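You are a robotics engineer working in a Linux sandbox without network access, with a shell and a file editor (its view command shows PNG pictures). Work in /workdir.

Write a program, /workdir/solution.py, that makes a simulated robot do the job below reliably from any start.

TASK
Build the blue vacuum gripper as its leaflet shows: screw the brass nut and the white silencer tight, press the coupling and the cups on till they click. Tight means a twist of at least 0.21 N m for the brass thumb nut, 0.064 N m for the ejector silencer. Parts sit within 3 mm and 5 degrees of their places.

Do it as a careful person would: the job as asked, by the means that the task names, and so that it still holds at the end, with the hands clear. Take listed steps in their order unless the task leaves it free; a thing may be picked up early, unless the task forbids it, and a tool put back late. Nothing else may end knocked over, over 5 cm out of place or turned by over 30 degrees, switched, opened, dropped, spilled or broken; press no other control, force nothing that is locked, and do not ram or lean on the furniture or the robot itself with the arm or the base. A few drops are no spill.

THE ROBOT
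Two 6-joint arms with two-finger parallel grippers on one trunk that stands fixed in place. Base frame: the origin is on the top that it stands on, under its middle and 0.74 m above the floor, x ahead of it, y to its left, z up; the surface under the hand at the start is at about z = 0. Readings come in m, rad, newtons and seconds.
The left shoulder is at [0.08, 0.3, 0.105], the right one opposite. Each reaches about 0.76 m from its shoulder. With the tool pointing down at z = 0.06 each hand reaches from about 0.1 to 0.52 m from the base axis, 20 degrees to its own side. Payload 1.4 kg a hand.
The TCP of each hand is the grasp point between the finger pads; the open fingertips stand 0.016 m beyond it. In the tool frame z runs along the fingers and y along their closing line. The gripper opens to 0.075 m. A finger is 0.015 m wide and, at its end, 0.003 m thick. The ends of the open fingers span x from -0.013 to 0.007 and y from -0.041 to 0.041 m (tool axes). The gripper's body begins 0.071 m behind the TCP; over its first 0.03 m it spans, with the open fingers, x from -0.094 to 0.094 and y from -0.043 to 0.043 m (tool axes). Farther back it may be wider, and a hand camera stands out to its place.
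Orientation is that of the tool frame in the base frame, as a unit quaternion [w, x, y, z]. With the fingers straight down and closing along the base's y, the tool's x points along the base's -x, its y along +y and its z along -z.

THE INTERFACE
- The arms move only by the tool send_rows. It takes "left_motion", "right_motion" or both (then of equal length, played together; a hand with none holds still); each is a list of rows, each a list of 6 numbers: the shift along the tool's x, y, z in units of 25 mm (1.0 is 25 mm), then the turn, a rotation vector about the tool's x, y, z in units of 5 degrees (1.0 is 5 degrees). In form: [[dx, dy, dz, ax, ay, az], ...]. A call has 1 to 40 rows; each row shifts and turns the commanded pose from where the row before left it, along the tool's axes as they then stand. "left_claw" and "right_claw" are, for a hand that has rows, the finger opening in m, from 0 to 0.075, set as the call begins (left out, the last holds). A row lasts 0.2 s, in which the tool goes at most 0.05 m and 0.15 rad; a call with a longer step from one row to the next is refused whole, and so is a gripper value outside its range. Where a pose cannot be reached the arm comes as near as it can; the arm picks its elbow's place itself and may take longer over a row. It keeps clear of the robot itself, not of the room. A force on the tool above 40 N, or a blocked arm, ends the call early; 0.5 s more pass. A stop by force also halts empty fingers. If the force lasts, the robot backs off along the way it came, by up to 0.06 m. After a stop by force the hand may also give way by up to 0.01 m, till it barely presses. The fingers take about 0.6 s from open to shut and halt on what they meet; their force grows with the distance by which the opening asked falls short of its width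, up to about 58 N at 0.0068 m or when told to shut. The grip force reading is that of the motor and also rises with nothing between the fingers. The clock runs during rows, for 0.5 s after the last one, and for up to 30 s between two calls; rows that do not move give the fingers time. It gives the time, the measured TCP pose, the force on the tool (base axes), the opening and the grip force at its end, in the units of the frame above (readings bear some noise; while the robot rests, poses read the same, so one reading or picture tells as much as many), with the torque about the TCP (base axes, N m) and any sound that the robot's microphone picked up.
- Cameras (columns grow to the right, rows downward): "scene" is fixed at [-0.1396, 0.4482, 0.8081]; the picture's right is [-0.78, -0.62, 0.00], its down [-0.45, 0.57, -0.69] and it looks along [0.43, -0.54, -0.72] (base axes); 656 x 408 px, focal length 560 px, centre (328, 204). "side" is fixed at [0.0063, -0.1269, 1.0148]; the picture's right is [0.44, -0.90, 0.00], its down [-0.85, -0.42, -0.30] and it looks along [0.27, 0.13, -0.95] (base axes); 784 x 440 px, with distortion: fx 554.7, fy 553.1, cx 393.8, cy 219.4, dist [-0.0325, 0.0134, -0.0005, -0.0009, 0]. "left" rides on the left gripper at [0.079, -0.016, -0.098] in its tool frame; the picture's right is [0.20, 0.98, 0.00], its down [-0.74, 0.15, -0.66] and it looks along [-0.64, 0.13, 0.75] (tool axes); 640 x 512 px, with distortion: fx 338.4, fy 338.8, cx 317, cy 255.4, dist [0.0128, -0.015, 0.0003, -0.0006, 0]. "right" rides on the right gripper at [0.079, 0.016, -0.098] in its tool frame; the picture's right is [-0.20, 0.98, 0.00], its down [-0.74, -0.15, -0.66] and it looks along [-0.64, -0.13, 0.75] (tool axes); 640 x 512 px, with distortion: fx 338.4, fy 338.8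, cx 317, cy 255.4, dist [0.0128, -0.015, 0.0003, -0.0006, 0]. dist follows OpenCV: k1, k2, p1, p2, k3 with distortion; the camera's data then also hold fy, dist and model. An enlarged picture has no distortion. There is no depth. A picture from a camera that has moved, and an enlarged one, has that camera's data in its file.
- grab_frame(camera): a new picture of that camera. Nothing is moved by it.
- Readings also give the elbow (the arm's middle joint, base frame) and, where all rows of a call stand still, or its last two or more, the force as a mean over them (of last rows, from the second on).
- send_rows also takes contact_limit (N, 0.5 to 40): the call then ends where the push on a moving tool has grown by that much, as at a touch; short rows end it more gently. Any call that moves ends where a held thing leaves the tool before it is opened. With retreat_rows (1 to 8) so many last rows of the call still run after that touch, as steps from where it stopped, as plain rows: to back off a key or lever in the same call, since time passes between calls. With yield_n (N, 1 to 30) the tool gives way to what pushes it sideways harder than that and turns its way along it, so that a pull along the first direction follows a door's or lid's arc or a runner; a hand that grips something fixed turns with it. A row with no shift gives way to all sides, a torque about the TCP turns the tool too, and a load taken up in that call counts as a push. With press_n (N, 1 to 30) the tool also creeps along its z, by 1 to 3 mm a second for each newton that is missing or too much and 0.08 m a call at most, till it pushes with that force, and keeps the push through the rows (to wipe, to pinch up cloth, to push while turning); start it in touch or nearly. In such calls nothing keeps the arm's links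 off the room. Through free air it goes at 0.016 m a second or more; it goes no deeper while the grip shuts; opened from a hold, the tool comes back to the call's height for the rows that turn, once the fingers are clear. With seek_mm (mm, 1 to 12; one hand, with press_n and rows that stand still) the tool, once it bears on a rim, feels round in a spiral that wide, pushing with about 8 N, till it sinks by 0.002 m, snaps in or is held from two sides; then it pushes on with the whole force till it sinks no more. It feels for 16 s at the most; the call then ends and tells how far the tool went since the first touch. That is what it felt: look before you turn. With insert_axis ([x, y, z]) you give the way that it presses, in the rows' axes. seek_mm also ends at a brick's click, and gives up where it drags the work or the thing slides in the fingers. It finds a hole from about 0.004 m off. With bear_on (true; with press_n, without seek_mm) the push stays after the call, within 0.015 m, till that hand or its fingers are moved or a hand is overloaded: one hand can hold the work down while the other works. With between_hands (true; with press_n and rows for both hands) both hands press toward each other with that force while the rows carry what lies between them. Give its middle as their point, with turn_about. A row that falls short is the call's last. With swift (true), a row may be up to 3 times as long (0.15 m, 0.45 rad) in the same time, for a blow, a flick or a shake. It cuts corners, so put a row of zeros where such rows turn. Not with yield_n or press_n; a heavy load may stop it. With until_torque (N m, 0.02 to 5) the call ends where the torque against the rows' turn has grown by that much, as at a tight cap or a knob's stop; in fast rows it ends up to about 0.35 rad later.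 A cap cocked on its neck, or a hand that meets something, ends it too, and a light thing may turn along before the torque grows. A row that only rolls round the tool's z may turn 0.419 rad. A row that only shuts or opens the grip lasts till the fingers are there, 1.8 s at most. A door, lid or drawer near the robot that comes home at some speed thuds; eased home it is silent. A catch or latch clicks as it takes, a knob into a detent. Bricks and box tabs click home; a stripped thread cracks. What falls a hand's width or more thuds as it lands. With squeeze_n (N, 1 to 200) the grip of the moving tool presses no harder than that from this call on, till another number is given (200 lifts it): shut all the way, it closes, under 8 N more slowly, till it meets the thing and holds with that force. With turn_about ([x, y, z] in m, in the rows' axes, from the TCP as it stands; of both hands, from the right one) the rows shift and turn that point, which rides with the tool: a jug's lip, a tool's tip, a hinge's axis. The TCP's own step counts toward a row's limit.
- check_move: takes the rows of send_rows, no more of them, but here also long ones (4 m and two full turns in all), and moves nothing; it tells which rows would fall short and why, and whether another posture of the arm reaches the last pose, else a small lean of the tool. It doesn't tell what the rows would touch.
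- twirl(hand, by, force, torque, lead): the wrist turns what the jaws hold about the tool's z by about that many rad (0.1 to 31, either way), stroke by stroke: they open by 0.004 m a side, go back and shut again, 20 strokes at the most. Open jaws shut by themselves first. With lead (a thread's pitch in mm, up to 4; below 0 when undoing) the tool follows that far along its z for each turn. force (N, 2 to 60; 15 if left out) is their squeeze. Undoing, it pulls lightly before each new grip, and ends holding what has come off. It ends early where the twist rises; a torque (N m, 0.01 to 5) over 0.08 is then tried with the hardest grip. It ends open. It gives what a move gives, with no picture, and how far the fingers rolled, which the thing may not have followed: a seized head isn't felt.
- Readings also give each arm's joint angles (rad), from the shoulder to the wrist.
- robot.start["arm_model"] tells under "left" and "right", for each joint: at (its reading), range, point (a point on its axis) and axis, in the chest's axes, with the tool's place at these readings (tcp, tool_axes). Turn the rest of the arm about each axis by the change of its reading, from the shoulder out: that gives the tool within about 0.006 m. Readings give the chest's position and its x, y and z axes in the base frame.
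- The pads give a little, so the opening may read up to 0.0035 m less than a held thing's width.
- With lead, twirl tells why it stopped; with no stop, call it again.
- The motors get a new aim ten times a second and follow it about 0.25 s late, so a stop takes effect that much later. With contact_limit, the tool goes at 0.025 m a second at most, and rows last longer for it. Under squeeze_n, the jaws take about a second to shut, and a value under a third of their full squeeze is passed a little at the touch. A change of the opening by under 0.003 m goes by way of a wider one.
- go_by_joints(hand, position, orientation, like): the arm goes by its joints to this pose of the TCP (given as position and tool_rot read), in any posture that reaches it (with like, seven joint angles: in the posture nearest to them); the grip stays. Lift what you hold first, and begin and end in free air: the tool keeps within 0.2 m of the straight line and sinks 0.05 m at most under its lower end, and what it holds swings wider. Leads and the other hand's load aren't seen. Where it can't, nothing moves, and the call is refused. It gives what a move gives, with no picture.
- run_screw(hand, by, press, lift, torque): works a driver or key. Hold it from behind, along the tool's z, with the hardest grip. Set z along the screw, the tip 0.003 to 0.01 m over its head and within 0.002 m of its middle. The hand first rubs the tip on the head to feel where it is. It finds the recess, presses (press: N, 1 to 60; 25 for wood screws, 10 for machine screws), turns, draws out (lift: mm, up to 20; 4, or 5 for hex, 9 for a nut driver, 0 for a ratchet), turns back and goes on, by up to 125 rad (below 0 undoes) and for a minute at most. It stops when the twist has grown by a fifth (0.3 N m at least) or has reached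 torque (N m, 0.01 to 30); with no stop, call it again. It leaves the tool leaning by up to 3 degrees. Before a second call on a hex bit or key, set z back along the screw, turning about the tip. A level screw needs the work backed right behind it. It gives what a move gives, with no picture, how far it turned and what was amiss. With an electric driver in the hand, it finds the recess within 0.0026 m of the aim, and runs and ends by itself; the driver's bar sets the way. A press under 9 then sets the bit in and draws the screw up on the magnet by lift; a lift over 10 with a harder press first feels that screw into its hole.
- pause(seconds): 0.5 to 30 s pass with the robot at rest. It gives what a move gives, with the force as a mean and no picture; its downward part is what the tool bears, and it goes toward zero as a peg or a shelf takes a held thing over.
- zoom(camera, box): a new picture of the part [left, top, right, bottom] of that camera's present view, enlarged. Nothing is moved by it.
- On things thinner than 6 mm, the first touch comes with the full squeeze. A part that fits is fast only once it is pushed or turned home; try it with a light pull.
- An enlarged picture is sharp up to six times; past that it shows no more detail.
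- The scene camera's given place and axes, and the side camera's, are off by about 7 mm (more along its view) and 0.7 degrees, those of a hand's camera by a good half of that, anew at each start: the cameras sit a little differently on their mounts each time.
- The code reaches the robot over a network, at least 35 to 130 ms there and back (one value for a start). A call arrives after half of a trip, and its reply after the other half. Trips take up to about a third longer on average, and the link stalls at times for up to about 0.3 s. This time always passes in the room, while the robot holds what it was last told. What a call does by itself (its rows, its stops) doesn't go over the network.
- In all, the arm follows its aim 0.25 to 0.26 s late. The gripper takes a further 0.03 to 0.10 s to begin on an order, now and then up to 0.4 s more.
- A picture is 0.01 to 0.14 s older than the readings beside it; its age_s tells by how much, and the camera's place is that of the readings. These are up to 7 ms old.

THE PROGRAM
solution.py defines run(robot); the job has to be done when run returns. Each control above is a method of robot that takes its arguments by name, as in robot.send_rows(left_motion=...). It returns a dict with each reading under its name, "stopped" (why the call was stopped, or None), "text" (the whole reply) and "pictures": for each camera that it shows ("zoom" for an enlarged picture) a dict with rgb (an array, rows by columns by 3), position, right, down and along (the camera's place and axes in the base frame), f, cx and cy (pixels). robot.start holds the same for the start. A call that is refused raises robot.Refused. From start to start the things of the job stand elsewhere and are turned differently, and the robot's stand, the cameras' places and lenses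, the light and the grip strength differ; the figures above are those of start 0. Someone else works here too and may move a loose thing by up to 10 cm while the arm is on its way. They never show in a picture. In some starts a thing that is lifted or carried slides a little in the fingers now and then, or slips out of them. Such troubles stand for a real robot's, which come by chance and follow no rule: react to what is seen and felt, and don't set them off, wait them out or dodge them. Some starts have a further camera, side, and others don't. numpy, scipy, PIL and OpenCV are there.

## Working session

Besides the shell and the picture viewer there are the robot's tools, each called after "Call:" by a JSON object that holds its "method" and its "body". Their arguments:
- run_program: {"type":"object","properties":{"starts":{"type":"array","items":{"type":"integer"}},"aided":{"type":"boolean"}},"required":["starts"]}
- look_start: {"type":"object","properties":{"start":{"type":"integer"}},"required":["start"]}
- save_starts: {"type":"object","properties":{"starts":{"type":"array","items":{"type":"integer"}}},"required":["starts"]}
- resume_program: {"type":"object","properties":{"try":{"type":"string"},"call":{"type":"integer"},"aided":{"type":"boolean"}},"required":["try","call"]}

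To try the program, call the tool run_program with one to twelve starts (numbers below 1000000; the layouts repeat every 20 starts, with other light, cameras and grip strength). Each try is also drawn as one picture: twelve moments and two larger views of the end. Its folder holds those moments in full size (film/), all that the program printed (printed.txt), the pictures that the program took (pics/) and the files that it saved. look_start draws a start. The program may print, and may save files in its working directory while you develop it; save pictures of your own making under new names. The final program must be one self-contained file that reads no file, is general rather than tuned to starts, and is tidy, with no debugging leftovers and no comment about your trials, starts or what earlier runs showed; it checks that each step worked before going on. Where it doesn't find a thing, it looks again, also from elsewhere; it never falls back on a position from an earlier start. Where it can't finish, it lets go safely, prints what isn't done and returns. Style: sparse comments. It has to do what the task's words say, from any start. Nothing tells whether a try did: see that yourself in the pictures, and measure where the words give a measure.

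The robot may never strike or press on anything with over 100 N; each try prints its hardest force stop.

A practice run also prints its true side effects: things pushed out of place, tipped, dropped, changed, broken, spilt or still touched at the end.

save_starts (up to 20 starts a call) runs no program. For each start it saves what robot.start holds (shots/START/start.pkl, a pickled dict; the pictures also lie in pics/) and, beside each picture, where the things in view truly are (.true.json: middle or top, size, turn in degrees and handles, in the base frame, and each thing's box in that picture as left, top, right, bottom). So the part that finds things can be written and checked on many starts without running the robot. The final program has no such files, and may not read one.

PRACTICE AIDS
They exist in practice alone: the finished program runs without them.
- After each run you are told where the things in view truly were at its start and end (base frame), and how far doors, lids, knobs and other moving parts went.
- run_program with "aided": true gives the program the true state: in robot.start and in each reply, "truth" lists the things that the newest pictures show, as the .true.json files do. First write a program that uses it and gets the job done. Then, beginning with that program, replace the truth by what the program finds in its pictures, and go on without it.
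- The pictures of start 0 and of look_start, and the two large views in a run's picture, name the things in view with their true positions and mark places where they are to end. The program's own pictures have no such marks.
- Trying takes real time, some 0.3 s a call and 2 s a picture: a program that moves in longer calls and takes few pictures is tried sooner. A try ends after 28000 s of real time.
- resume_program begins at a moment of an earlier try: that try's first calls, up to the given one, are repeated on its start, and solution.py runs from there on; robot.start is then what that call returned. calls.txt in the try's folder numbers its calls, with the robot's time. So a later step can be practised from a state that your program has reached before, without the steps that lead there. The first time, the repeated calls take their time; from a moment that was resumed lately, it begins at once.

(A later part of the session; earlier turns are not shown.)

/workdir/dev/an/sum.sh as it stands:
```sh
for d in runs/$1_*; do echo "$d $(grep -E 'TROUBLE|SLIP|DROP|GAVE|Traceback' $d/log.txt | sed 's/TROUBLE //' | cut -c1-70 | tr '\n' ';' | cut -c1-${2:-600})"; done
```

Call:
{"method": "run_program", "body": {"starts": [172,173,174,175,176,177,178,179,180,181,182,183]}}

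```text
start 172: the program ran to its end; ended at 784 s after 435 calls; force stops 0; side effects: none; picture: runs/037_start172/film.png
truly, at the start (base frame, m): cup stem middle [0.373, -0.016, 0.024], turned 98.0 degrees; cup stem middle [0.412, 0.17, 0.024], turned -172.0 degrees; cup stem middle [0.305, -0.19, 0.024], turned -108.0 degrees; cup stem middle [0.179, 0.192, 0.024], turned -154.0 degrees; clamp plate middle [0.294, -0.286, 0.005], turned -95.0 degrees; brass thumb nut middle [0.129, -0.143, 0.008], turned -22.0 degrees; ejector silencer middle [0.11, -0.23, 0.015], turned 153.0 degrees; hose coupling middle [0.165, 0.009, 0.012], turned 138.0 degrees; suction cup middle [0.224, 0.121, 0.012], turned -16.0 degrees; suction cup middle [0.158, -0.083, 0.012], turned -129.0 degrees; suction cup middle [0.359, -0.273, 0.012], turned 75.0 degrees; suction cup middle [0.374, -0.124, 0.012], turned 179.0 degrees; inlet filter middle [0.415, 0.33, 0.02], turned -90.0 degrees; blue pump head middle [0.31, 0.32, 0.013], turned -90.0 degrees; pump diaphragm middle [0.418, 0.405, 0.007], turned -90.0 degrees; valve plate middle [0.31, 0.408, 0.005], turned -90.0 degrees
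truly, at the end (base frame, m): cup stem middle [0.273, -0.1, 0.055], turned 23.0 degrees; cup stem middle [0.273, -0.01, 0.055], turned 143.0 degrees; cup stem middle [0.307, -0.1, 0.055], turned -63.0 degrees; cup stem middle [0.307, -0.01, 0.055], turned -95.0 degrees; clamp plate middle [0.289, -0.054, 0.053], turned -90.0 degrees; brass thumb nut middle [0.29, -0.055, 0.065], turned 17.0 degrees; ejector silencer middle [0.29, -0.141, 0.062], turned 27.0 degrees; hose coupling middle [0.29, 0.031, 0.059], turned -178.0 degrees; suction cup middle [0.273, -0.01, 0.083], turned 61.0 degrees; suction cup middle [0.307, -0.1, 0.083], turned -174.0 degrees; suction cup middle [0.307, -0.01, 0.083], turned 61.0 degrees; suction cup middle [0.273, -0.1, 0.083], turned -167.0 degrees; green lens middle [0.12, -0.455, 0.028], turned -90.0 degrees; top cover middle [0.16, -0.555, 0.008], turned -90.0 degrees; red bulb middle [0.03, -0.455, 0.014], turned -90.0 degrees; link pipe middle [0.185, 0.575, 0.013], turned -90.0 degrees
The gripper is built.

start 173: the program ran to its end; ended at 768 s after 431 calls; force stops 0; side effects: none; picture: runs/037_start173/film.png
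truly, at the start (base frame, m): cup stem middle [0.276, 0.207, 0.024], turned 20.0 degrees; cup stem middle [0.123, -0.102, 0.024], turned -111.0 degrees; cup stem middle [0.431, 0.064, 0.024], turned -174.0 degrees; cup stem middle [0.197, 0.09, 0.024], turned 114.0 degrees; clamp plate middle [0.349, -0.27, 0.005], turned -155.0 degrees; brass thumb nut middle [0.182, -0.277, 0.008], turned 61.0 degrees; ejector silencer middle [0.203, -0.029, 0.015], turned -46.0 degrees; hose coupling middle [0.105, 0.062, 0.012], turned 96.0 degrees; suction cup middle [0.479, 0.193, 0.012], turned 100.0 degrees; suction cup middle [0.226, -0.141, 0.012], turned 5.0 degrees; suction cup middle [0.169, -0.116, 0.012], turned -53.0 degrees; suction cup middle [0.254, 0.09, 0.012], turned -19.0 degrees; blue pump head middle [0.36, 0.32, 0.013], turned -90.0 degrees; inlet filter middle [0.465, 0.33, 0.02], turned -90.0 degrees; valve plate middle [0.36, 0.408, 0.005], turned -90.0 degrees; pump diaphragm middle [0.468, 0.405, 0.007], turned -90.0 degrees
truly, at the end (base frame, m): cup stem middle [0.357, -0.01, 0.055], turned 95.0 degrees; cup stem middle [0.323, -0.1, 0.055], turned -111.0 degrees; cup stem middle [0.323, -0.01, 0.055], turned -174.0 degrees; cup stem middle [0.357, -0.1, 0.055], turned 100.0 degrees; clamp plate middle [0.34, -0.055, 0.053], turned -90.0 degrees; brass thumb nut middle [0.34, -0.055, 0.065], turned 172.0 degrees; ejector silencer middle [0.34, -0.141, 0.062], turned -47.0 degrees; hose coupling middle [0.34, 0.031, 0.059], turned 171.0 degrees; suction cup middle [0.357, -0.01, 0.083], turned 115.0 degrees; suction cup middle [0.323, -0.1, 0.083], turned -9.0 degrees; suction cup middle [0.323, -0.01, 0.083], turned 23.0 degrees; suction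 cup middle [0.357, -0.1, 0.083], turned -94.0 degrees; green lens middle [0.17, -0.455, 0.028], turned -90.0 degrees; red bulb middle [0.08, -0.455, 0.014], turned -90.0 degrees; black thumb nut middle [0.235, 0.465, 0.008], turned -90.0 degrees; terminal housing middle [0.11, -0.545, 0.026], turned -90.0 degrees
The gripper is built.

start 174: the program ran to its end; ended at 776 s after 431 calls; force stops 0; side effects: none; picture: runs/037_start174/film.png
truly, at the start (base frame, m): cup stem middle [0.477, 0.18, 0.024], turned -107.0 degrees; cup stem middle [0.123, -0.045, 0.024], turned -122.0 degrees; cup stem middle [0.483, 0.077, 0.024], turned -23.0 degrees; cup stem middle [0.501, 0.224, 0.024], turned 75.0 degrees; clamp plate middle [0.439, -0.288, 0.005], turned -103.0 degrees; brass thumb nut middle [0.275, -0.343, 0.008], turned -143.0 degrees; ejector silencer middle [0.447, -0.103, 0.015], turned -123.0 degrees; hose coupling middle [0.262, -0.077, 0.012], turned -92.0 degrees; suction cup middle [0.296, 0.077, 0.012], turned -95.0 degrees; suction cup middle [0.179, -0.061, 0.012], turned -22.0 degrees; suction cup middle [0.199, -0.148, 0.012], turned 103.0 degrees; suction cup middle [0.23, 0.003, 0.012], turned 51.0 degrees; blue pump head middle [0.36, 0.32, 0.013], turned -90.0 degrees; inlet filter middle [0.465, 0.33, 0.02], turned -90.0 degrees; valve plate middle [0.36, 0.408, 0.005], turned -90.0 degrees; pump diaphragm middle [0.468, 0.405, 0.007], turned -90.0 degrees
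truly, at the end (base frame, m): cup stem middle [0.357, -0.01, 0.055], turned 29.0 degrees; cup stem middle [0.357, -0.1, 0.055], turned -167.0 degrees; cup stem middle [0.323, -0.01, 0.055], turned 126.0 degrees; cup stem middle [0.323, -0.1, 0.055], turned 15.0 degrees; clamp plate middle [0.34, -0.054, 0.053], turned -91.0 degrees; brass thumb nut middle [0.34, -0.055, 0.065], turned -52.0 degrees; ejector silencer middle [0.34, -0.141, 0.062], turned -108.0 degrees; hose coupling middle [0.34, 0.031, 0.059], turned 44.0 degrees; suction cup middle [0.323, -0.01, 0.083], turned -96.0 degrees; suction cup middle [0.357, -0.1, 0.083], turned -66.0 degrees; suction cup middle [0.357, -0.01, 0.083], turned 73.0 degrees; suction cup middle [0.323, -0.1, 0.083], turned 5.0 degrees; green lens middle [0.17, -0.455, 0.028], turned -90.0 degrees; black thumb nut middle [0.235, 0.408, 0.008], turned -90.0 degrees; red bulb middle [0.08, -0.455, 0.014], turned -90.0 degrees; black thumb nut middle [0.235, 0.465, 0.008], turned -90.0 degrees
The gripper is built.

start 175: the program ran to its end; ended at 693 s after 394 calls; force stops 0; side effects: none; picture: runs/037_start175/film.png
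truly, at the start (base frame, m): cup stem middle [0.242, -0.112, 0.024], turned -27.0 degrees; cup stem middle [0.475, 0.187, 0.024], turned -116.0 degrees; cup stem middle [0.424, 0.038, 0.024], turned 85.0 degrees; cup stem middle [0.256, 0.042, 0.024], turned -87.0 degrees; clamp plate middle [0.349, -0.231, 0.005], turned 106.0 degrees; brass thumb nut middle [0.242, -0.265, 0.008], turned 27.0 degrees; ejector silencer middle [0.172, -0.163, 0.015], turned -51.0 degrees; hose coupling middle [0.144, -0.048, 0.012], turned 19.0 degrees; suction cup middle [0.22, 0.088, 0.012], turned -152.0 degrees; suction cup middle [0.461, 0.092, 0.012], turned 50.0 degrees; suction cup middle [0.443, -0.104, 0.012], turned 108.0 degrees; suction cup middle [0.383, -0.368, 0.012], turned -77.0 degrees; blue pump head middle [0.36, 0.32, 0.013], turned -90.0 degrees; inlet filter middle [0.465, 0.33, 0.02], turned -90.0 degrees; valve plate middle [0.36, 0.408, 0.005], turned -90.0 degrees; pump diaphragm middle [0.468, 0.405, 0.007], turned -90.0 degrees
truly, at the end (base frame, m): cup stem middle [0.356, -0.1, 0.055], turned -42.0 degrees; cup stem middle [0.357, -0.01, 0.055], turned 34.0 degrees; cup stem middle [0.323, -0.01, 0.055], turned 85.0 degrees; cup stem middle [0.322, -0.1, 0.055], turned -72.0 degrees; clamp plate middle [0.339, -0.054, 0.053], turned -90.0 degrees; brass thumb nut middle [0.34, -0.055, 0.065], turned 99.0 degrees; ejector silencer middle [0.339, -0.141, 0.062], turned 23.0 degrees; hose coupling middle [0.34, 0.031, 0.059], turned 4.0 degrees; suction cup middle [0.356, -0.1, 0.083], turned 162.0 degrees; suction cup middle [0.323, -0.01, 0.083], turned -175.0 degrees; suction cup middle [0.322, -0.1, 0.083], turned 93.0 degrees; suction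 cup middle [0.357, -0.01, 0.083], turned -93.0 degrees; green lens middle [0.17, -0.455, 0.028], turned -90.0 degrees; black thumb nut middle [0.235, 0.465, 0.008], turned -90.0 degrees; red bulb middle [0.08, -0.455, 0.014], turned -90.0 degrees; terminal housing middle [0.11, -0.545, 0.026], turned -90.0 degrees
The gripper is built.

start 176: the program ran to its end; ended at 675 s after 406 calls; force stops 0; side effects: none; picture: runs/037_start176/film.png
truly, at the start (base frame, m): cup stem middle [0.242, -0.117, 0.024], turned -112.0 degrees; cup stem middle [0.458, -0.151, 0.024], turned 20.0 degrees; cup stem middle [0.214, -0.171, 0.024], turned 23.0 degrees; cup stem middle [0.442, -0.047, 0.024], turned 40.0 degrees; clamp plate middle [0.387, -0.34, 0.005], turned -114.0 degrees; brass thumb nut middle [0.286, 0.003, 0.008], turned 81.0 degrees; ejector silencer middle [0.211, 0.075, 0.015], turned 50.0 degrees; hose coupling middle [0.192, -0.078, 0.012], turned -157.0 degrees; suction cup middle [0.281, -0.337, 0.012], turned -165.0 degrees; suction cup middle [0.478, 0.042, 0.012], turned -71.0 degrees; suction cup middle [0.194, -0.213, 0.012], turned -3.0 degrees; suction cup middle [0.148, -0.095, 0.012], turned -91.0 degrees; valve plate middle [0.36, 0.308, 0.005], turned -90.0 degrees; inlet filter middle [0.465, 0.23, 0.02], turned -90.0 degrees; pump diaphragm middle [0.468, 0.305, 0.007], turned -90.0 degrees; blue pump head middle [0.36, 0.22, 0.013], turned -90.0 degrees
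truly, at the end (base frame, m): cup stem middle [0.323, -0.11, 0.055], turned -127.0 degrees; cup stem middle [0.357, -0.2, 0.055], turned -71.0 degrees; cup stem middle [0.357, -0.11, 0.055], turned 8.0 degrees; cup stem middle [0.323, -0.2, 0.055], turned -170.0 degrees; clamp plate middle [0.339, -0.154, 0.053], turned -90.0 degrees; brass thumb nut middle [0.34, -0.155, 0.065], turned 101.0 degrees; ejector silencer middle [0.34, -0.241, 0.062], turned 93.0 degrees; hose coupling middle [0.34, -0.069, 0.059], turned 157.0 degrees; suction cup middle [0.357, -0.2, 0.083], turned -151.0 degrees; suction cup middle [0.357, -0.11, 0.083], turned -72.0 degrees; suction cup middle [0.323, -0.2, 0.083], turned 25.0 degrees; suction cup middle [0.323, -0.11, 0.083], turned -166.0 degrees; link pipe middle [0.235, 0.475, 0.013], turned -90.0 degrees; green lens middle [0.17, -0.555, 0.028], turned -90.0 degrees; black thumb nut middle [0.235, 0.365, 0.008], turned -90.0 degrees; black thumb nut middle [0.235, 0.308, 0.008], turned -90.0 degrees
The gripper is built.

start 177: the program ran to its end; ended at 714 s after 407 calls; force stops 0; side effects: none; picture: runs/037_start177/film.png
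truly, at the start (base frame, m): cup stem middle [0.262, 0.076, 0.024], turned 65.0 degrees; cup stem middle [0.106, -0.023, 0.024], turned 8.0 degrees; cup stem middle [0.248, 0.033, 0.024], turned 154.0 degrees; cup stem middle [0.249, -0.079, 0.024], turned -107.0 degrees; clamp plate middle [0.331, -0.257, 0.005], turned -71.0 degrees; brass thumb nut middle [0.236, 0.128, 0.008], turned -122.0 degrees; ejector silencer middle [0.304, 0.111, 0.015], turned -34.0 degrees; hose coupling middle [0.181, -0.238, 0.012], turned 170.0 degrees; suction cup middle [0.431, 0.056, 0.012], turned -46.0 degrees; suction cup middle [0.18, -0.117, 0.012], turned -169.0 degrees; suction cup middle [0.161, -0.058, 0.012], turned 95.0 degrees; suction cup middle [0.408, -0.197, 0.012], turned -116.0 degrees; blue pump head middle [0.36, 0.32, 0.013], turned -90.0 degrees; inlet filter middle [0.465, 0.33, 0.02], turned -90.0 degrees; valve plate middle [0.36, 0.408, 0.005], turned -90.0 degrees; pump diaphragm middle [0.468, 0.405, 0.007], turned -90.0 degrees
truly, at the end (base frame, m): cup stem middle [0.324, -0.01, 0.055], turned -27.0 degrees; cup stem middle [0.358, -0.01, 0.055], turned -128.0 degrees; cup stem middle [0.357, -0.1, 0.055], turned 152.0 degrees; cup stem middle [0.323, -0.1, 0.055], turned -168.0 degrees; clamp plate middle [0.34, -0.055, 0.053], turned 89.0 degrees; brass thumb nut middle [0.34, -0.055, 0.065], turned -18.0 degrees; ejector silencer middle [0.339, -0.141, 0.062], turned -99.0 degrees; hose coupling middle [0.341, 0.031, 0.059], turned 125.0 degrees; suction cup middle [0.324, -0.01, 0.083], turned -46.0 degrees; suction cup middle [0.357, -0.1, 0.083], turned 114.0 degrees; suction cup middle [0.358, -0.01, 0.083], turned 48.0 degrees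; suction cup middle [0.323, -0.1, 0.083], turned -146.0 degrees; green lens middle [0.17, -0.455, 0.028], turned -90.0 degrees; red bulb middle [0.08, -0.455, 0.014], turned -90.0 degrees; black thumb nut middle [0.235, 0.408, 0.008], turned -90.0 degrees; terminal housing middle [0.11, -0.545, 0.026], turned -90.0 degrees
The gripper is built.

start 178: the program ran to its end; ended at 695 s after 399 calls; force stops 0; side effects: none; picture: runs/037_start178/film.png
truly, at the start (base frame, m): cup stem middle [0.227, 0.12, 0.024], turned 49.0 degrees; cup stem middle [0.403, -0.027, 0.024], turned 148.0 degrees; cup stem middle [0.327, 0.213, 0.024], turned -104.0 degrees; cup stem middle [0.171, -0.062, 0.024], turned 120.0 degrees; clamp plate middle [0.305, -0.294, 0.005], turned -21.0 degrees; brass thumb nut middle [0.136, -0.22, 0.008], turned 71.0 degrees; ejector silencer middle [0.275, 0.155, 0.015], turned -134.0 degrees; hose coupling middle [0.436, -0.357, 0.012], turned 84.0 degrees; suction cup middle [0.087, -0.098, 0.012], turned 73.0 degrees; suction cup middle [0.141, -0.013, 0.012], turned -26.0 degrees; suction cup middle [0.419, -0.212, 0.012], turned -144.0 degrees; suction cup middle [0.151, -0.16, 0.012], turned 100.0 degrees; inlet filter middle [0.415, 0.28, 0.02], turned -90.0 degrees; pump diaphragm middle [0.418, 0.355, 0.007], turned -90.0 degrees; blue pump head middle [0.31, 0.27, 0.013], turned -90.0 degrees; valve plate middle [0.31, 0.358, 0.005], turned -90.0 degrees
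truly, at the end (base frame, m): cup stem middle [0.273, -0.06, 0.055], turned -57.0 degrees; cup stem middle [0.307, -0.15, 0.055], turned 72.0 degrees; cup stem middle [0.273, -0.149, 0.055], turned 147.0 degrees; cup stem middle [0.307, -0.06, 0.055], turned 103.0 degrees; clamp plate middle [0.289, -0.104, 0.053], turned 90.0 degrees; brass thumb nut middle [0.29, -0.105, 0.065], turned 128.0 degrees; ejector silencer middle [0.289, -0.191, 0.062], turned 6.0 degrees; hose coupling middle [0.291, -0.019, 0.059], turned 173.0 degrees; suction cup middle [0.273, -0.149, 0.083], turned 28.0 degrees; suction cup middle [0.273, -0.06, 0.083], turned 49.0 degrees; suction cup middle [0.306, -0.15, 0.083], turned 153.0 degrees; suction cup middle [0.307, -0.06, 0.083], turned 101.0 degrees; black thumb nut middle [0.185, 0.415, 0.008], turned -90.0 degrees; green lens middle [0.12, -0.505, 0.028], turned -90.0 degrees; link pipe middle [0.185, 0.525, 0.013], turned -90.0 degrees; pump drive middle [0.29, 0.525, 0.05], turned -90.0 degrees
The gripper is built.

start 179: the program ran to its end; ended at 700 s after 399 calls; force stops 0; side effects: none; picture: runs/037_start179/film.png
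truly, at the start (base frame, m): cup stem middle [0.227, -0.093, 0.024], turned -37.0 degrees; cup stem middle [0.195, 0.018, 0.024], turned -139.0 degrees; cup stem middle [0.426, -0.28, 0.024], turned 133.0 degrees; cup stem middle [0.448, 0.103, 0.024], turned -95.0 degrees; clamp plate middle [0.384, -0.424, 0.005], turned -11.0 degrees; brass thumb nut middle [0.184, -0.254, 0.008], turned -148.0 degrees; ejector silencer middle [0.209, -0.187, 0.015], turned 107.0 degrees; hose coupling middle [0.134, -0.252, 0.012], turned 37.0 degrees; suction cup middle [0.377, -0.313, 0.012], turned -153.0 degrees; suction cup middle [0.279, 0.004, 0.012], turned 54.0 degrees; suction cup middle [0.164, -0.034, 0.012], turned 98.0 degrees; suction cup middle [0.472, -0.05, 0.012], turned -7.0 degrees; valve plate middle [0.36, 0.308, 0.005], turned -90.0 degrees; pump diaphragm middle [0.468, 0.305, 0.007], turned -90.0 degrees; inlet filter middle [0.465, 0.23, 0.02], turned -90.0 degrees; blue pump head middle [0.36, 0.22, 0.013], turned -90.0 degrees
truly, at the end (base frame, m): cup stem middle [0.357, -0.11, 0.055], turned -52.0 degrees; cup stem middle [0.323, -0.11, 0.055], turned -123.0 degrees; cup stem middle [0.357, -0.2, 0.055], turned 117.0 degrees; cup stem middle [0.323, -0.2, 0.055], turned -125.0 degrees; clamp plate middle [0.339, -0.155, 0.053], turned 90.0 degrees; brass thumb nut middle [0.34, -0.155, 0.065], turned -69.0 degrees; ejector silencer middle [0.34, -0.241, 0.062], turned 171.0 degrees; hose coupling middle [0.34, -0.069, 0.059], turned -158.0 degrees; suction cup middle [0.323, -0.2, 0.083], turned -136.0 degrees; suction cup middle [0.323, -0.11, 0.083], turned -6.0 degrees; suction cup middle [0.357, -0.11, 0.083], turned 8.0 degrees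; suction cup middle [0.357, -0.2, 0.083], turned -127.0 degrees; link pipe middle [0.235, 0.475, 0.013], turned -90.0 degrees; green lens middle [0.17, -0.555, 0.028], turned -90.0 degrees; red bulb middle [0.08, -0.555, 0.014], turned -90.0 degrees; black thumb nut middle [0.235, 0.308, 0.008], turned -90.0 degrees
The gripper is built.

start 180: the program ran to its end; ended at 725 s after 418 calls; force stops 0; side effects: none; picture: runs/037_start180/film.png
truly, at the start (base frame, m): cup stem middle [0.329, 0.22, 0.024], turned -32.0 degrees; cup stem middle [0.233, 0.092, 0.024], turned 35.0 degrees; cup stem middle [0.248, 0.187, 0.024], turned -68.0 degrees; cup stem middle [0.238, 0.01, 0.024], turned 177.0 degrees; clamp plate middle [0.411, -0.278, 0.005], turned -31.0 degrees; brass thumb nut middle [0.128, 0.021, 0.008], turned 23.0 degrees; ejector silencer middle [0.252, -0.095, 0.015], turned -82.0 degrees; hose coupling middle [0.294, -0.238, 0.012], turned 178.0 degrees; suction cup middle [0.437, -0.023, 0.012], turned 27.0 degrees; suction cup middle [0.463, -0.087, 0.012], turned 170.0 degrees; suction cup middle [0.154, -0.104, 0.012], turned 117.0 degrees; suction cup middle [0.466, -0.143, 0.012], turned -65.0 degrees; blue pump head middle [0.36, 0.32, 0.013], turned -90.0 degrees; inlet filter middle [0.465, 0.33, 0.02], turned -90.0 degrees; valve plate middle [0.36, 0.408, 0.005], turned -90.0 degrees; pump diaphragm middle [0.468, 0.405, 0.007], turned -90.0 degrees
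truly, at the end (base frame, m): cup stem middle [0.357, -0.1, 0.055], turned -61.0 degrees; cup stem middle [0.323, -0.01, 0.055], turned -71.0 degrees; cup stem middle [0.357, -0.01, 0.055], turned 22.0 degrees; cup stem middle [0.323, -0.1, 0.055], turned 147.0 degrees; clamp plate middle [0.339, -0.054, 0.053], turned 90.0 degrees; brass thumb nut middle [0.34, -0.055, 0.065], turned 29.0 degrees; ejector silencer middle [0.34, -0.141, 0.062], turned -68.0 degrees; hose coupling middle [0.34, 0.031, 0.059], turned -48.0 degrees; suction cup middle [0.323, -0.1, 0.083], turned 117.0 degrees; suction cup middle [0.323, -0.01, 0.083], turned -175.0 degrees; suction cup middle [0.357, -0.01, 0.083], turned 72.0 degrees; suction cup middle [0.357, -0.1, 0.083], turned -170.0 degrees; green lens middle [0.17, -0.455, 0.028], turned -90.0 degrees; red bulb middle [0.08, -0.455, 0.014], turned -90.0 degrees; black thumb nut middle [0.235, 0.465, 0.008], turned -90.0 degrees; black thumb nut middle [0.235, 0.408, 0.008], turned -90.0 degrees
The gripper is built.

start 181: the program ran to its end; ended at 692 s after 397 calls; force stops 0; side effects: none; picture: runs/037_start181/film.png
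truly, at the start (base frame, m): cup stem middle [0.205, -0.112, 0.024], turned 174.0 degrees; cup stem middle [0.436, -0.037, 0.024], turned -81.0 degrees; cup stem middle [0.208, -0.061, 0.024], turned 56.0 degrees; cup stem middle [0.257, -0.055, 0.024], turned 90.0 degrees; clamp plate middle [0.379, -0.27, 0.005], turned 1.0 degrees; brass thumb nut middle [0.339, -0.192, 0.008], turned -87.0 degrees; ejector silencer middle [0.127, 0.049, 0.015], turned 127.0 degrees; hose coupling middle [0.449, 0.016, 0.012], turned -44.0 degrees; suction cup middle [0.199, 0.045, 0.012], turned -56.0 degrees; suction cup middle [0.315, 0.243, 0.012], turned 94.0 degrees; suction cup middle [0.346, -0.342, 0.012], turned -74.0 degrees; suction cup middle [0.307, 0.076, 0.012], turned -100.0 degrees; blue pump head middle [0.36, 0.32, 0.013], turned -90.0 degrees; inlet filter middle [0.465, 0.33, 0.02], turned -90.0 degrees; valve plate middle [0.36, 0.408, 0.005], turned -90.0 degrees; pump diaphragm middle [0.468, 0.405, 0.007], turned -90.0 degrees
truly, at the end (base frame, m): cup stem middle [0.357, -0.01, 0.055], turned 84.0 degrees; cup stem middle [0.323, -0.1, 0.055], turned -141.0 degrees; cup stem middle [0.323, -0.01, 0.055], turned 101.0 degrees; cup stem middle [0.357, -0.1, 0.055], turned 61.0 degrees; clamp plate middle [0.34, -0.056, 0.053], turned 90.0 degrees; brass thumb nut middle [0.34, -0.055, 0.065], turned 52.0 degrees; ejector silencer middle [0.34, -0.141, 0.062], turned 149.0 degrees; hose coupling middle [0.34, 0.031, 0.059], turned -119.0 degrees; suction cup middle [0.357, -0.1, 0.083], turned -131.0 degrees; suction cup middle [0.357, -0.01, 0.083], turned 138.0 degrees; suction cup middle [0.323, -0.01, 0.083], turned -104.0 degrees; suction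 cup middle [0.323, -0.1, 0.083], turned 170.0 degrees; green lens middle [0.17, -0.455, 0.028], turned -90.0 degrees; red bulb middle [0.08, -0.455, 0.014], turned -90.0 degrees; black thumb nut middle [0.235, 0.408, 0.008], turned -90.0 degrees; black thumb nut middle [0.235, 0.465, 0.008], turned -90.0 degrees
The gripper is built.

start 182: the program ran to its end; ended at 732 s after 408 calls; force stops 0; side effects: none; picture: runs/037_start182/film.png
truly, at the start (base frame, m): cup stem middle [0.255, 0.024, 0.024], turned 11.0 degrees; cup stem middle [0.419, -0.21, 0.024], turned 85.0 degrees; cup stem middle [0.165, 0.063, 0.024], turned -93.0 degrees; cup stem middle [0.228, 0.067, 0.024], turned -43.0 degrees; clamp plate middle [0.344, -0.261, 0.005], turned 72.0 degrees; brass thumb nut middle [0.147, -0.196, 0.008], turned 41.0 degrees; ejector silencer middle [0.125, -0.014, 0.015], turned 90.0 degrees; hose coupling middle [0.472, -0.247, 0.012], turned -95.0 degrees; suction cup middle [0.298, 0.178, 0.012], turned 39.0 degrees; suction cup middle [0.454, -0.12, 0.012], turned -171.0 degrees; suction cup middle [0.235, -0.077, 0.012], turned -151.0 degrees; suction cup middle [0.54, -0.258, 0.012], turned -173.0 degrees; blue pump head middle [0.36, 0.32, 0.013], turned -90.0 degrees; inlet filter middle [0.465, 0.33, 0.02], turned -90.0 degrees; valve plate middle [0.36, 0.408, 0.005], turned -90.0 degrees; pump diaphragm middle [0.468, 0.405, 0.007], turned -90.0 degrees
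truly, at the end (base frame, m): cup stem middle [0.323, -0.1, 0.055], turned -6.0 degrees; cup stem middle [0.323, -0.01, 0.055], turned -171.0 degrees; cup stem middle [0.357, -0.01, 0.055], turned 11.0 degrees; cup stem middle [0.357, -0.1, 0.055], turned -150.0 degrees; clamp plate middle [0.34, -0.055, 0.053], turned 90.0 degrees; brass thumb nut middle [0.34, -0.055, 0.065], turned 112.0 degrees; ejector silencer middle [0.339, -0.141, 0.062], turned 126.0 degrees; hose coupling middle [0.34, 0.031, 0.059], turned 115.0 degrees; suction cup middle [0.357, -0.01, 0.083], turned 54.0 degrees; suction cup middle [0.323, -0.01, 0.083], turned -126.0 degrees; suction cup middle [0.323, -0.1, 0.083], turned 132.0 degrees; suction cup middle [0.357, -0.1, 0.083], turned 125.0 degrees; green lens middle [0.17, -0.455, 0.028], turned -90.0 degrees; black thumb nut middle [0.235, 0.408, 0.008], turned -90.0 degrees; red bulb middle [0.08, -0.455, 0.014], turned -90.0 degrees; black thumb nut middle [0.235, 0.465, 0.008], turned -90.0 degrees
The gripper is built.

start 183: the program ran to its end; ended at 798 s after 456 calls; force stops 0; side effects: none; picture: runs/037_start183/film.png
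truly, at the start (base frame, m): cup stem middle [0.13, -0.19, 0.024], turned -62.0 degrees; cup stem middle [0.032, -0.147, 0.008], turned 58.0 degrees; cup stem middle [0.432, 0.094, 0.024], turned -82.0 degrees; cup stem middle [0.103, 0.02, 0.024], turned 150.0 degrees; clamp plate middle [0.209, -0.394, 0.005], turned -8.0 degrees; brass thumb nut middle [0.244, 0.125, 0.008], turned 97.0 degrees; ejector silencer middle [0.386, 0.038, 0.015], turned 167.0 degrees; hose coupling middle [0.136, -0.104, 0.012], turned -157.0 degrees; suction cup middle [0.345, 0.149, 0.012], turned -79.0 degrees; suction cup middle [0.17, 0.066, 0.012], turned 150.0 degrees; suction cup middle [0.199, -0.315, 0.012], turned -143.0 degrees; suction cup middle [0.274, -0.321, 0.012], turned 39.0 degrees; pump diaphragm middle [0.368, 0.305, 0.007], turned -90.0 degrees; inlet filter middle [0.365, 0.23, 0.02], turned -90.0 degrees; vacuum gripper leaflet middle [0.491, -0.216, 0.133], turned -89.0 degrees; valve plate middle [0.26, 0.308, 0.005], turned -90.0 degrees
truly, at the end (base frame, m): cup stem middle [0.257, -0.11, 0.055], turned -31.0 degrees; cup stem middle [0.222, -0.2, 0.055], turned 59.0 degrees; cup stem middle [0.223, -0.11, 0.055], turned 37.0 degrees; cup stem middle [0.256, -0.2, 0.055], turned 91.0 degrees; clamp plate middle [0.239, -0.155, 0.053], turned 90.0 degrees; brass thumb nut middle [0.24, -0.155, 0.065], turned 9.0 degrees; ejector silencer middle [0.239, -0.241, 0.062], turned 171.0 degrees; hose coupling middle [0.24, -0.069, 0.059], turned -172.0 degrees; suction cup middle [0.223, -0.11, 0.083], turned -169.0 degrees; suction cup middle [0.222, -0.2, 0.083], turned 77.0 degrees; suction cup middle [0.256, -0.2, 0.083], turned -69.0 degrees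; suction cup middle [0.257, -0.11, 0.083], turned 85.0 degrees; link pipe middle [0.135, 0.475, 0.013], turned -90.0 degrees; pump drive middle [0.24, 0.475, 0.05], turned -90.0 degrees; black thumb nut middle [0.135, 0.365, 0.008], turned -90.0 degrees; green lens middle [0.07, -0.555, 0.028], turned -90.0 degrees
The gripper is built.
```

```bash
cd /workdir && cp solution.py tmp/sol_037.py && rm -rf tmp/dev_037 && cp -r dev tmp/dev_037; sh dev/an/sum.sh 037 | cut -c1-200; cat dev/an/off.py; cat dev/x6.py; for s in runs/035_* runs/034_*; do echo $s $(grep -c "DROP plate" $s/log.txt) $(grep -c askew $s/log.txt); done | tr '\n' ';'
```

```text
runs/037_start172 
runs/037_start173 [430 #238] the silencer is not where it was seen;
runs/037_start174 
runs/037_start175 
runs/037_start176 
runs/037_start177 
runs/037_start178 
runs/037_start179 
runs/037_start180 
runs/037_start181 
runs/037_start182 
runs/037_start183 
import pickle,os,sys,glob,cv2,numpy as np
os.chdir('/tmp')
exec(open('/workdir/solution.py').read())
KEEP=False
def load(run,n):
    f=glob.glob(f'/workdir/runs/{run}/v{n:03d}_*.pkl')[0]
    d,pose,things,others=pickle.load(open(f,'rb'))
    d=dict(d); d['rgb']=cv2.imdecode(d['png'],1)
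    v=View(d,pose)
    fing=[Thing('finger',Block(c),p) for n_,p,c in others if n_=='finger']
    return v,things,fing
def draw(v,things,others=(),z=1,box=None,joined=False):
    im=(255*(v.pic['rgb'][:,:,::-1]/255.)**.7).astype(np.uint8).copy()
    im=cv2.resize(im,None,fx=z,fy=z,interpolation=cv2.INTER_CUBIC)
    P=[]
    for g in ([things] if joined else [[t] for t in things]):
        for p in outline(v,g,others)[1]:
            P.append(p); cv2.circle(im,tuple((((p+.5)*z-.5)*8).round().astype(int).tolist()),10,(0,0,255),-1,16,3)
    if box and P:
        c=((np.min(P,0)+np.max(P,0))/2*z); im=cv2.getRectSubPix(im,(box,box),tuple(c.tolist()))
    return im
def sheet(ims,n):
    while len(ims)%n: ims.append(0*ims[0])
    cv2.imwrite('/tmp/v.png',np.vstack([np.hstack(ims[k:k+n]) for k in range(0,len(ims),n)]))
def ck(run,n):
    return _load(open(glob.glob(f"/workdir/runs/{run}/ck_{n}_*.pkl")[0],"rb").read(),None)
def fit_shape(make,p0,steps,cases,rounds=4):
    """cases: (view, pose, others, spread)"""
    p=np.array(p0,float); poses=[c[1] for c in cases]
    def score(p,keep=False):
        sh=make(p); tot=0
        for i,(v,_,o,sp) in enumerate(cases):
            f=fit_pose([v],[Thing('x',sh,poses[i])],o,0,sp,0.8*MM)
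            if keep: poses[i]=f.pose
            _,px,nr=outline(v,[Thing('x',sh,f.pose)],o)
            c=norm(sample(v.signal,(px+nr)[None])-sample(v.signal,(px-nr)[None]))[0]
            tot+=(c/(c+.7)).mean()
        return tot/len(cases)
    best=score(p,True)
    for r in range(rounds):
        for k,s in enumerate(steps):
            for d in (1,-1):
                while s:
                    q=p.copy(); q[k]+=d*s/(1+r)
                    sc=score(q)
                    if sc>best+1e-4: p=q; best=max(sc,score(p,True))
                    else: break
        print(r,round(best,3),np.round(p,2).tolist(),flush=True)
    return p,poses
_ck=ck
def ck(run,n):
    j=_ck(run,n)
    if not hasattr(j,'leaflet'):
        j.leaflet=Leaflet()
        for f in sorted(glob.glob(f'/workdir/runs/{run}/v*_observe.pkl'))[:12]:
            v=load(run,int(f.split('/')[-1][1:4]))[0]; j.leaflet.observe(v,j.body,v.colours()['mat'])
    if not hasattr(j,'barred'): j.barred=[]
    return j

_ck2=ck
def ck(run,n):
    j=_ck2(run,n)
    for a in j.arms: a.camera_middle=np.array([86, 16 * a.inward, -106]) * MM
    return j


_go = Bench.go
_drop = dict(done=False)
def go(self, arm, goal, opening=None):
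    if arm.held is None or arm.held.name != 'plate' or _drop['done'] or not reachable(goal):
        return _go(self, arm, goal, opening)
    rng = np.random.default_rng(int(abs(arm.robot.start['right_position'][0]) * 1e5 + abs(arm.robot.start['left_position'][1]) * 1e7))
    _drop['done'] = True
    way = self.route(arm, goal, arm.width)
    path = np.concatenate([arm.sweep(a, b, 0.01) for a, b in zip([arm.q] + way, way)])
    path = path[:1 + np.argmax(flat_distance(arm.tool(path), self.body) < rng.uniform(0.06, 0.16))]
    arm.follow(path[(len(path) - 1) % 2::2])
    note('DROP', arm.held.name, apply(arm.tool(), arm.held.middle), 'body', self.body[:3, 3])
    arm.robot.send_rows(**{arm.side + '_motion': [STILL] * 3, arm.side + '_claw': min(arm.width + 0.005, 0.075)})
    arm.shut(28)
    raise Trouble('the held thing left the tool')
Bench.go = go
def build(self):
    self.start()
    self.survey(lambda: all(self.missing(name) <= 0 for name in PART), 2.0)
    for name in ('stem', 'plate'):
        self.complete(name)
Job.build = build
runs/035_start320 1 2;runs/035_start321 1 0;runs/035_start322 1 0;runs/035_start324 1 0;runs/035_start325 1 0;runs/035_start326 1 0;runs/035_start327 1 0;runs/035_start330 1 1;runs/035_start331 1 1;runs/035_start332 1 18;runs/035_start335 1 1;runs/035_start337 1 2;runs/034_start300 1 0;runs/034_start301 1 0;runs/034_start302 1 0;runs/034_start303 1 0;runs/034_start304 0 0;runs/034_start305 1 0;runs/034_start306 1 0;runs/034_start307 1 0;runs/034_start308 1 0;runs/034_start309 1 0;
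```

```bash
cd /workdir && for s in runs/035_* runs/034_*; do echo "== $s"; awk '/DROP plate/{f=1} f' $s/log.txt | grep -E "DROP plate|PLAN plate|askew|part plate|TROUBLE.*plate" | sed -E 's/askew \[[^]]*\]/askew/' | head -4 | cut -c1-150; done | grep -v "^==.*03[4]_start30[4]" | head -90
```

```text
== runs/035_start320
[264 #140] DROP plate [ 420.9 -189.8   66.5]mm body [340.  -55.5  44.2]mm
[275 #147] PLAN plate direct [ 425.8 -186.2    4.6]mm right 9.7 tilt 20 None
[285 #150] part plate [0.98] 187 [ 427.3 -184.9   -0. ]mm [ 1.6  1.3 -0.2 -4.8  3.1 -1.8]
[310 #162] PLAN plate direct [ 404.4 -263.1    3.6]mm right 6.6 tilt 0 None
== runs/035_start321
[232 #127] DROP plate [ 375.6 -163.6   90.1]mm body [341.1 -55.8  44.3]mm
[242 #132] PLAN plate direct [ 426.1 -203.7    4.1]mm right 5.9 tilt 0 None
[249 #135] part plate [0.96] 225 [ 426.6 -202.8    0.6]mm [ 0.6  0.9  1.  -6.3  1.  -1.5]
== runs/035_start322
[275 #137] DROP plate [ 356.1 -122.7  110.4]mm body [339.8 -53.9  44.1]mm
[286 #144] PLAN plate direct [ 376.8 -234.     4.5]mm right 6.2 tilt 0 None
[297 #147] part plate [0.91] 212 [ 379.4 -232.     0.5]mm [ 2.6  2.   0.5 -6.4  7.9  2.8]
== runs/035_start324
[241 #125] DROP plate [ 358.4 -258.1   93.6]mm body [ 338.5 -155.7   44.4]mm
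[252 #132] PLAN plate direct [ 396.  -285.1    2.9]mm right 21.3 tilt 30 None
[261 #135] part plate [0.96] 225 [ 394.5 -285.4    0.3]mm [-1.4 -0.4  1.9 -8.6  3.1  0.2]
== runs/035_start325
[294 #147] DROP plate [ 397.1 -134.9   90.7]mm body [337.8 -56.   44.7]mm
[307 #154] PLAN plate direct [ 420.8 -139.7    2.2]mm right 19.5 tilt 30 None
[320 #157] part plate [0.94] 219 [ 418.7 -138.7    1.2]mm [-2.1  1.   3.5 -2.   9.3  0.1]
== runs/035_start326
[236 #132] DROP plate [ 303.6 -209.7  101.5]mm body [ 288.6 -107.2   44.5]mm
[246 #137] PLAN plate direct [ 320.4 -248.     3.9]mm right 17.8 tilt 30 None
[257 #140] part plate [0.97] 226 [ 319.2 -246.8    0.8]mm [-1.2  1.2  1.4 -4.   0.3  0.4]
== runs/035_start327
[234 #127] DROP plate [ 328.8 -227.9  106.4]mm body [ 289.3 -155.2   44.4]mm
[245 #134] PLAN plate direct [ 371.4 -237.5    4.9]mm right 16.8 tilt 0 None
[255 #137] part plate [0.91] 179 [ 371.3 -236.4    0.5]mm [-0.1  1.1  0.1 -1.7 -1.4 -0.6]
== runs/035_start330
[254 #132] DROP plate [ 376.8 -183.1   94.1]mm body [339.6 -56.3  44.2]mm
[264 #139] PLAN plate direct [ 405.2 -196.8    4.5]mm right 9.7 tilt 30 None
[275 #142] part plate [0.15, 0.21, 0.12] 44 [ 403.3 -196.2    3.8]mm [ -1.9   0.6   3.8  11.2  24.9 118.4]
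[275 #144] part plate [0.14, 0.12, 0.35] 73 [ 404.8 -187.3   -1.5]mm [  0.   -1.7  -1.5   2.9  25.  -69.1]
== runs/035_start331
[238 #126] DROP plate [ 283.3 -179.2  104.4]mm body [ 290.  -103.9   44.5]mm
[250 #133] PLAN plate direct [ 292.6 -229.3    4.5]mm right 6.5 tilt 0 None
[260 #136] part plate [0.1, 0.16, 0.16] 22 [ 296.3 -230.7    0. ]mm [  3.7  -1.4   0.   19.1  41.7 163.8]
[260 #137] TROUBLE the plate is not where it was seen
== runs/035_start332
[364 #166] DROP plate [ 315.  -186.1   96. ]mm body [287.6 -55.5  44.3]mm
[374 #173] askew [ 292.  -234.3   24.2]mm 21
[397 #175] askew [ 307.2 -180.1   33.6]mm 31
[428 #180] askew [ 311.9 -195.1   34.7]mm 35
== runs/035_start335
[248 #129] DROP plate [ 345.  -206.    75.8]mm body [339.9 -55.2  44.4]mm
[259 #136] PLAN plate direct [ 324.3 -245.7    4.5]mm right 5.5 tilt 0 None
[264 #139] part plate [0.38, 0.13, 0.3] 89 [ 322.4 -244.9    0.9]mm [ -1.9   0.8   0.9  27.6  -2.7 -24. ]
[264 #140] askew [ 322.6 -243.4    5.5]mm 1
== runs/035_start337
[251 #129] DROP plate [ 336.  -161.1   93.5]mm body [340.5 -56.3  44.3]mm
[360 #165] askew [ 343.  -158.8  100.4]mm 40
[405 #175] TROUBLE the plate was not found
[507 #208] askew [ 417.1 -194.4   42.5]mm 41
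== runs/034_start300
[365 #163] DROP plate [ 433.4 -307.8   70. ]mm body [340.3 -57.5  44.4]mm
[377 #170] PLAN plate direct [ 431.3 -312.3    3.5]mm right 6.7 tilt 10 None
[383 #173] part plate [0.87] 203 [ 430.8 -310.5    1.6]mm [-0.5  1.8  2.5 -5.1  5.5  0.8]
[405 #185] PLAN plate direct [ 351.  -234.1    3.1]mm right 7.1 tilt 0 None
== runs/034_start301
[389 #169] DROP plate [ 367.5 -126.7   96.6]mm body [341.4 -55.9  44.1]mm
[398 #174] PLAN plate direct [ 406.2 -155.8    4.5]mm right 17.1 tilt 0 None
[418 #177] part plate [0.18, 0.28, 0.16] 55 [ 401.  -155.7    1.5]mm [ -5.2   0.1   1.5   1.1   2.  113.1]
[418 #178] TROUBLE the plate is not where it was seen
== runs/034_start302
[413 #178] DROP plate [ 341.2 -261.    66.4]mm body [341.3 -53.5  44.4]mm
[424 #185] PLAN plate direct [ 340.3 -261.9    3.6]mm right 5.6 tilt 0 None
[433 #188] part plate [0.94] 221 [ 340.1 -260.8    1.4]mm [-0.2  1.   2.3 -3.  -1.8 -1.5]
== runs/034_start303
[659 #242] DROP plate [ 209.8 -395.6   68.7]mm body [ 237.5 -155.7   44.5]mm
[681 #251] PLAN plate direct [ 209.8 -395.8    4.6]mm right 5.6 tilt 0 None
[687 #254] part plate [0.97] 227 [ 210.6 -396.7    1.6]mm [ 0.8 -0.8  1.5 -2.6 -1.2  4.9]
[786 #297] TROUBLE the plate would not go into its place
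== runs/034_start305
[471 #186] DROP plate [ 426.3 -197.2   80.7]mm body [337.  -54.9  44.9]mm
[483 #193] PLAN plate direct [ 425.3 -193.6    4.5]mm right 7.1 tilt 0 None
[491 #196] part plate [0.97] 226 [ 425.2 -194.    -0.6]mm [-0.2 -0.4 -0.7 -1.1  8.6  1.1]
== runs/034_start306
[442 #167] DROP plate [ 296.7 -241.7   97.2]mm body [ 287.8 -106.1   44.4]mm
[452 #172] PLAN plate direct [ 308.3 -240.3    2.7]mm right 18.6 tilt 10 None
[467 #175] part plate [0.88] 146 [ 304.1 -240.9    0.5]mm [-4.2 -0.5  2.2 -2.2  8.2  3.6]
[467 #176] TROUBLE the plate needs another grip
== runs/034_start307
[299 #144] DROP plate [ 365.2 -327.4   92.6]mm body [ 289.7 -154.9   44.4]mm
[310 #151] PLAN plate direct [ 365.3 -329.3    4.8]mm right 5.9 tilt 0 None
[317 #154] part plate [0.91] 214 [ 365.8 -328.8    0.9]mm [ 0.5  0.5  0.6 -0.7  2.2 -1.6]
== runs/034_start308
[909 #282] DROP plate [ 294.3 -310.9   84.7]mm body [ 289.7 -156.8   44.2]mm
[921 #289] PLAN plate direct [ 295.3 -309.1    5.5]mm right 15.9 tilt 0 None
[934 #292] part plate [0.96] 201 [ 296.4 -308.4    1.7]mm [1.1 0.7 0.7 1.5 1.7 1.2]
```

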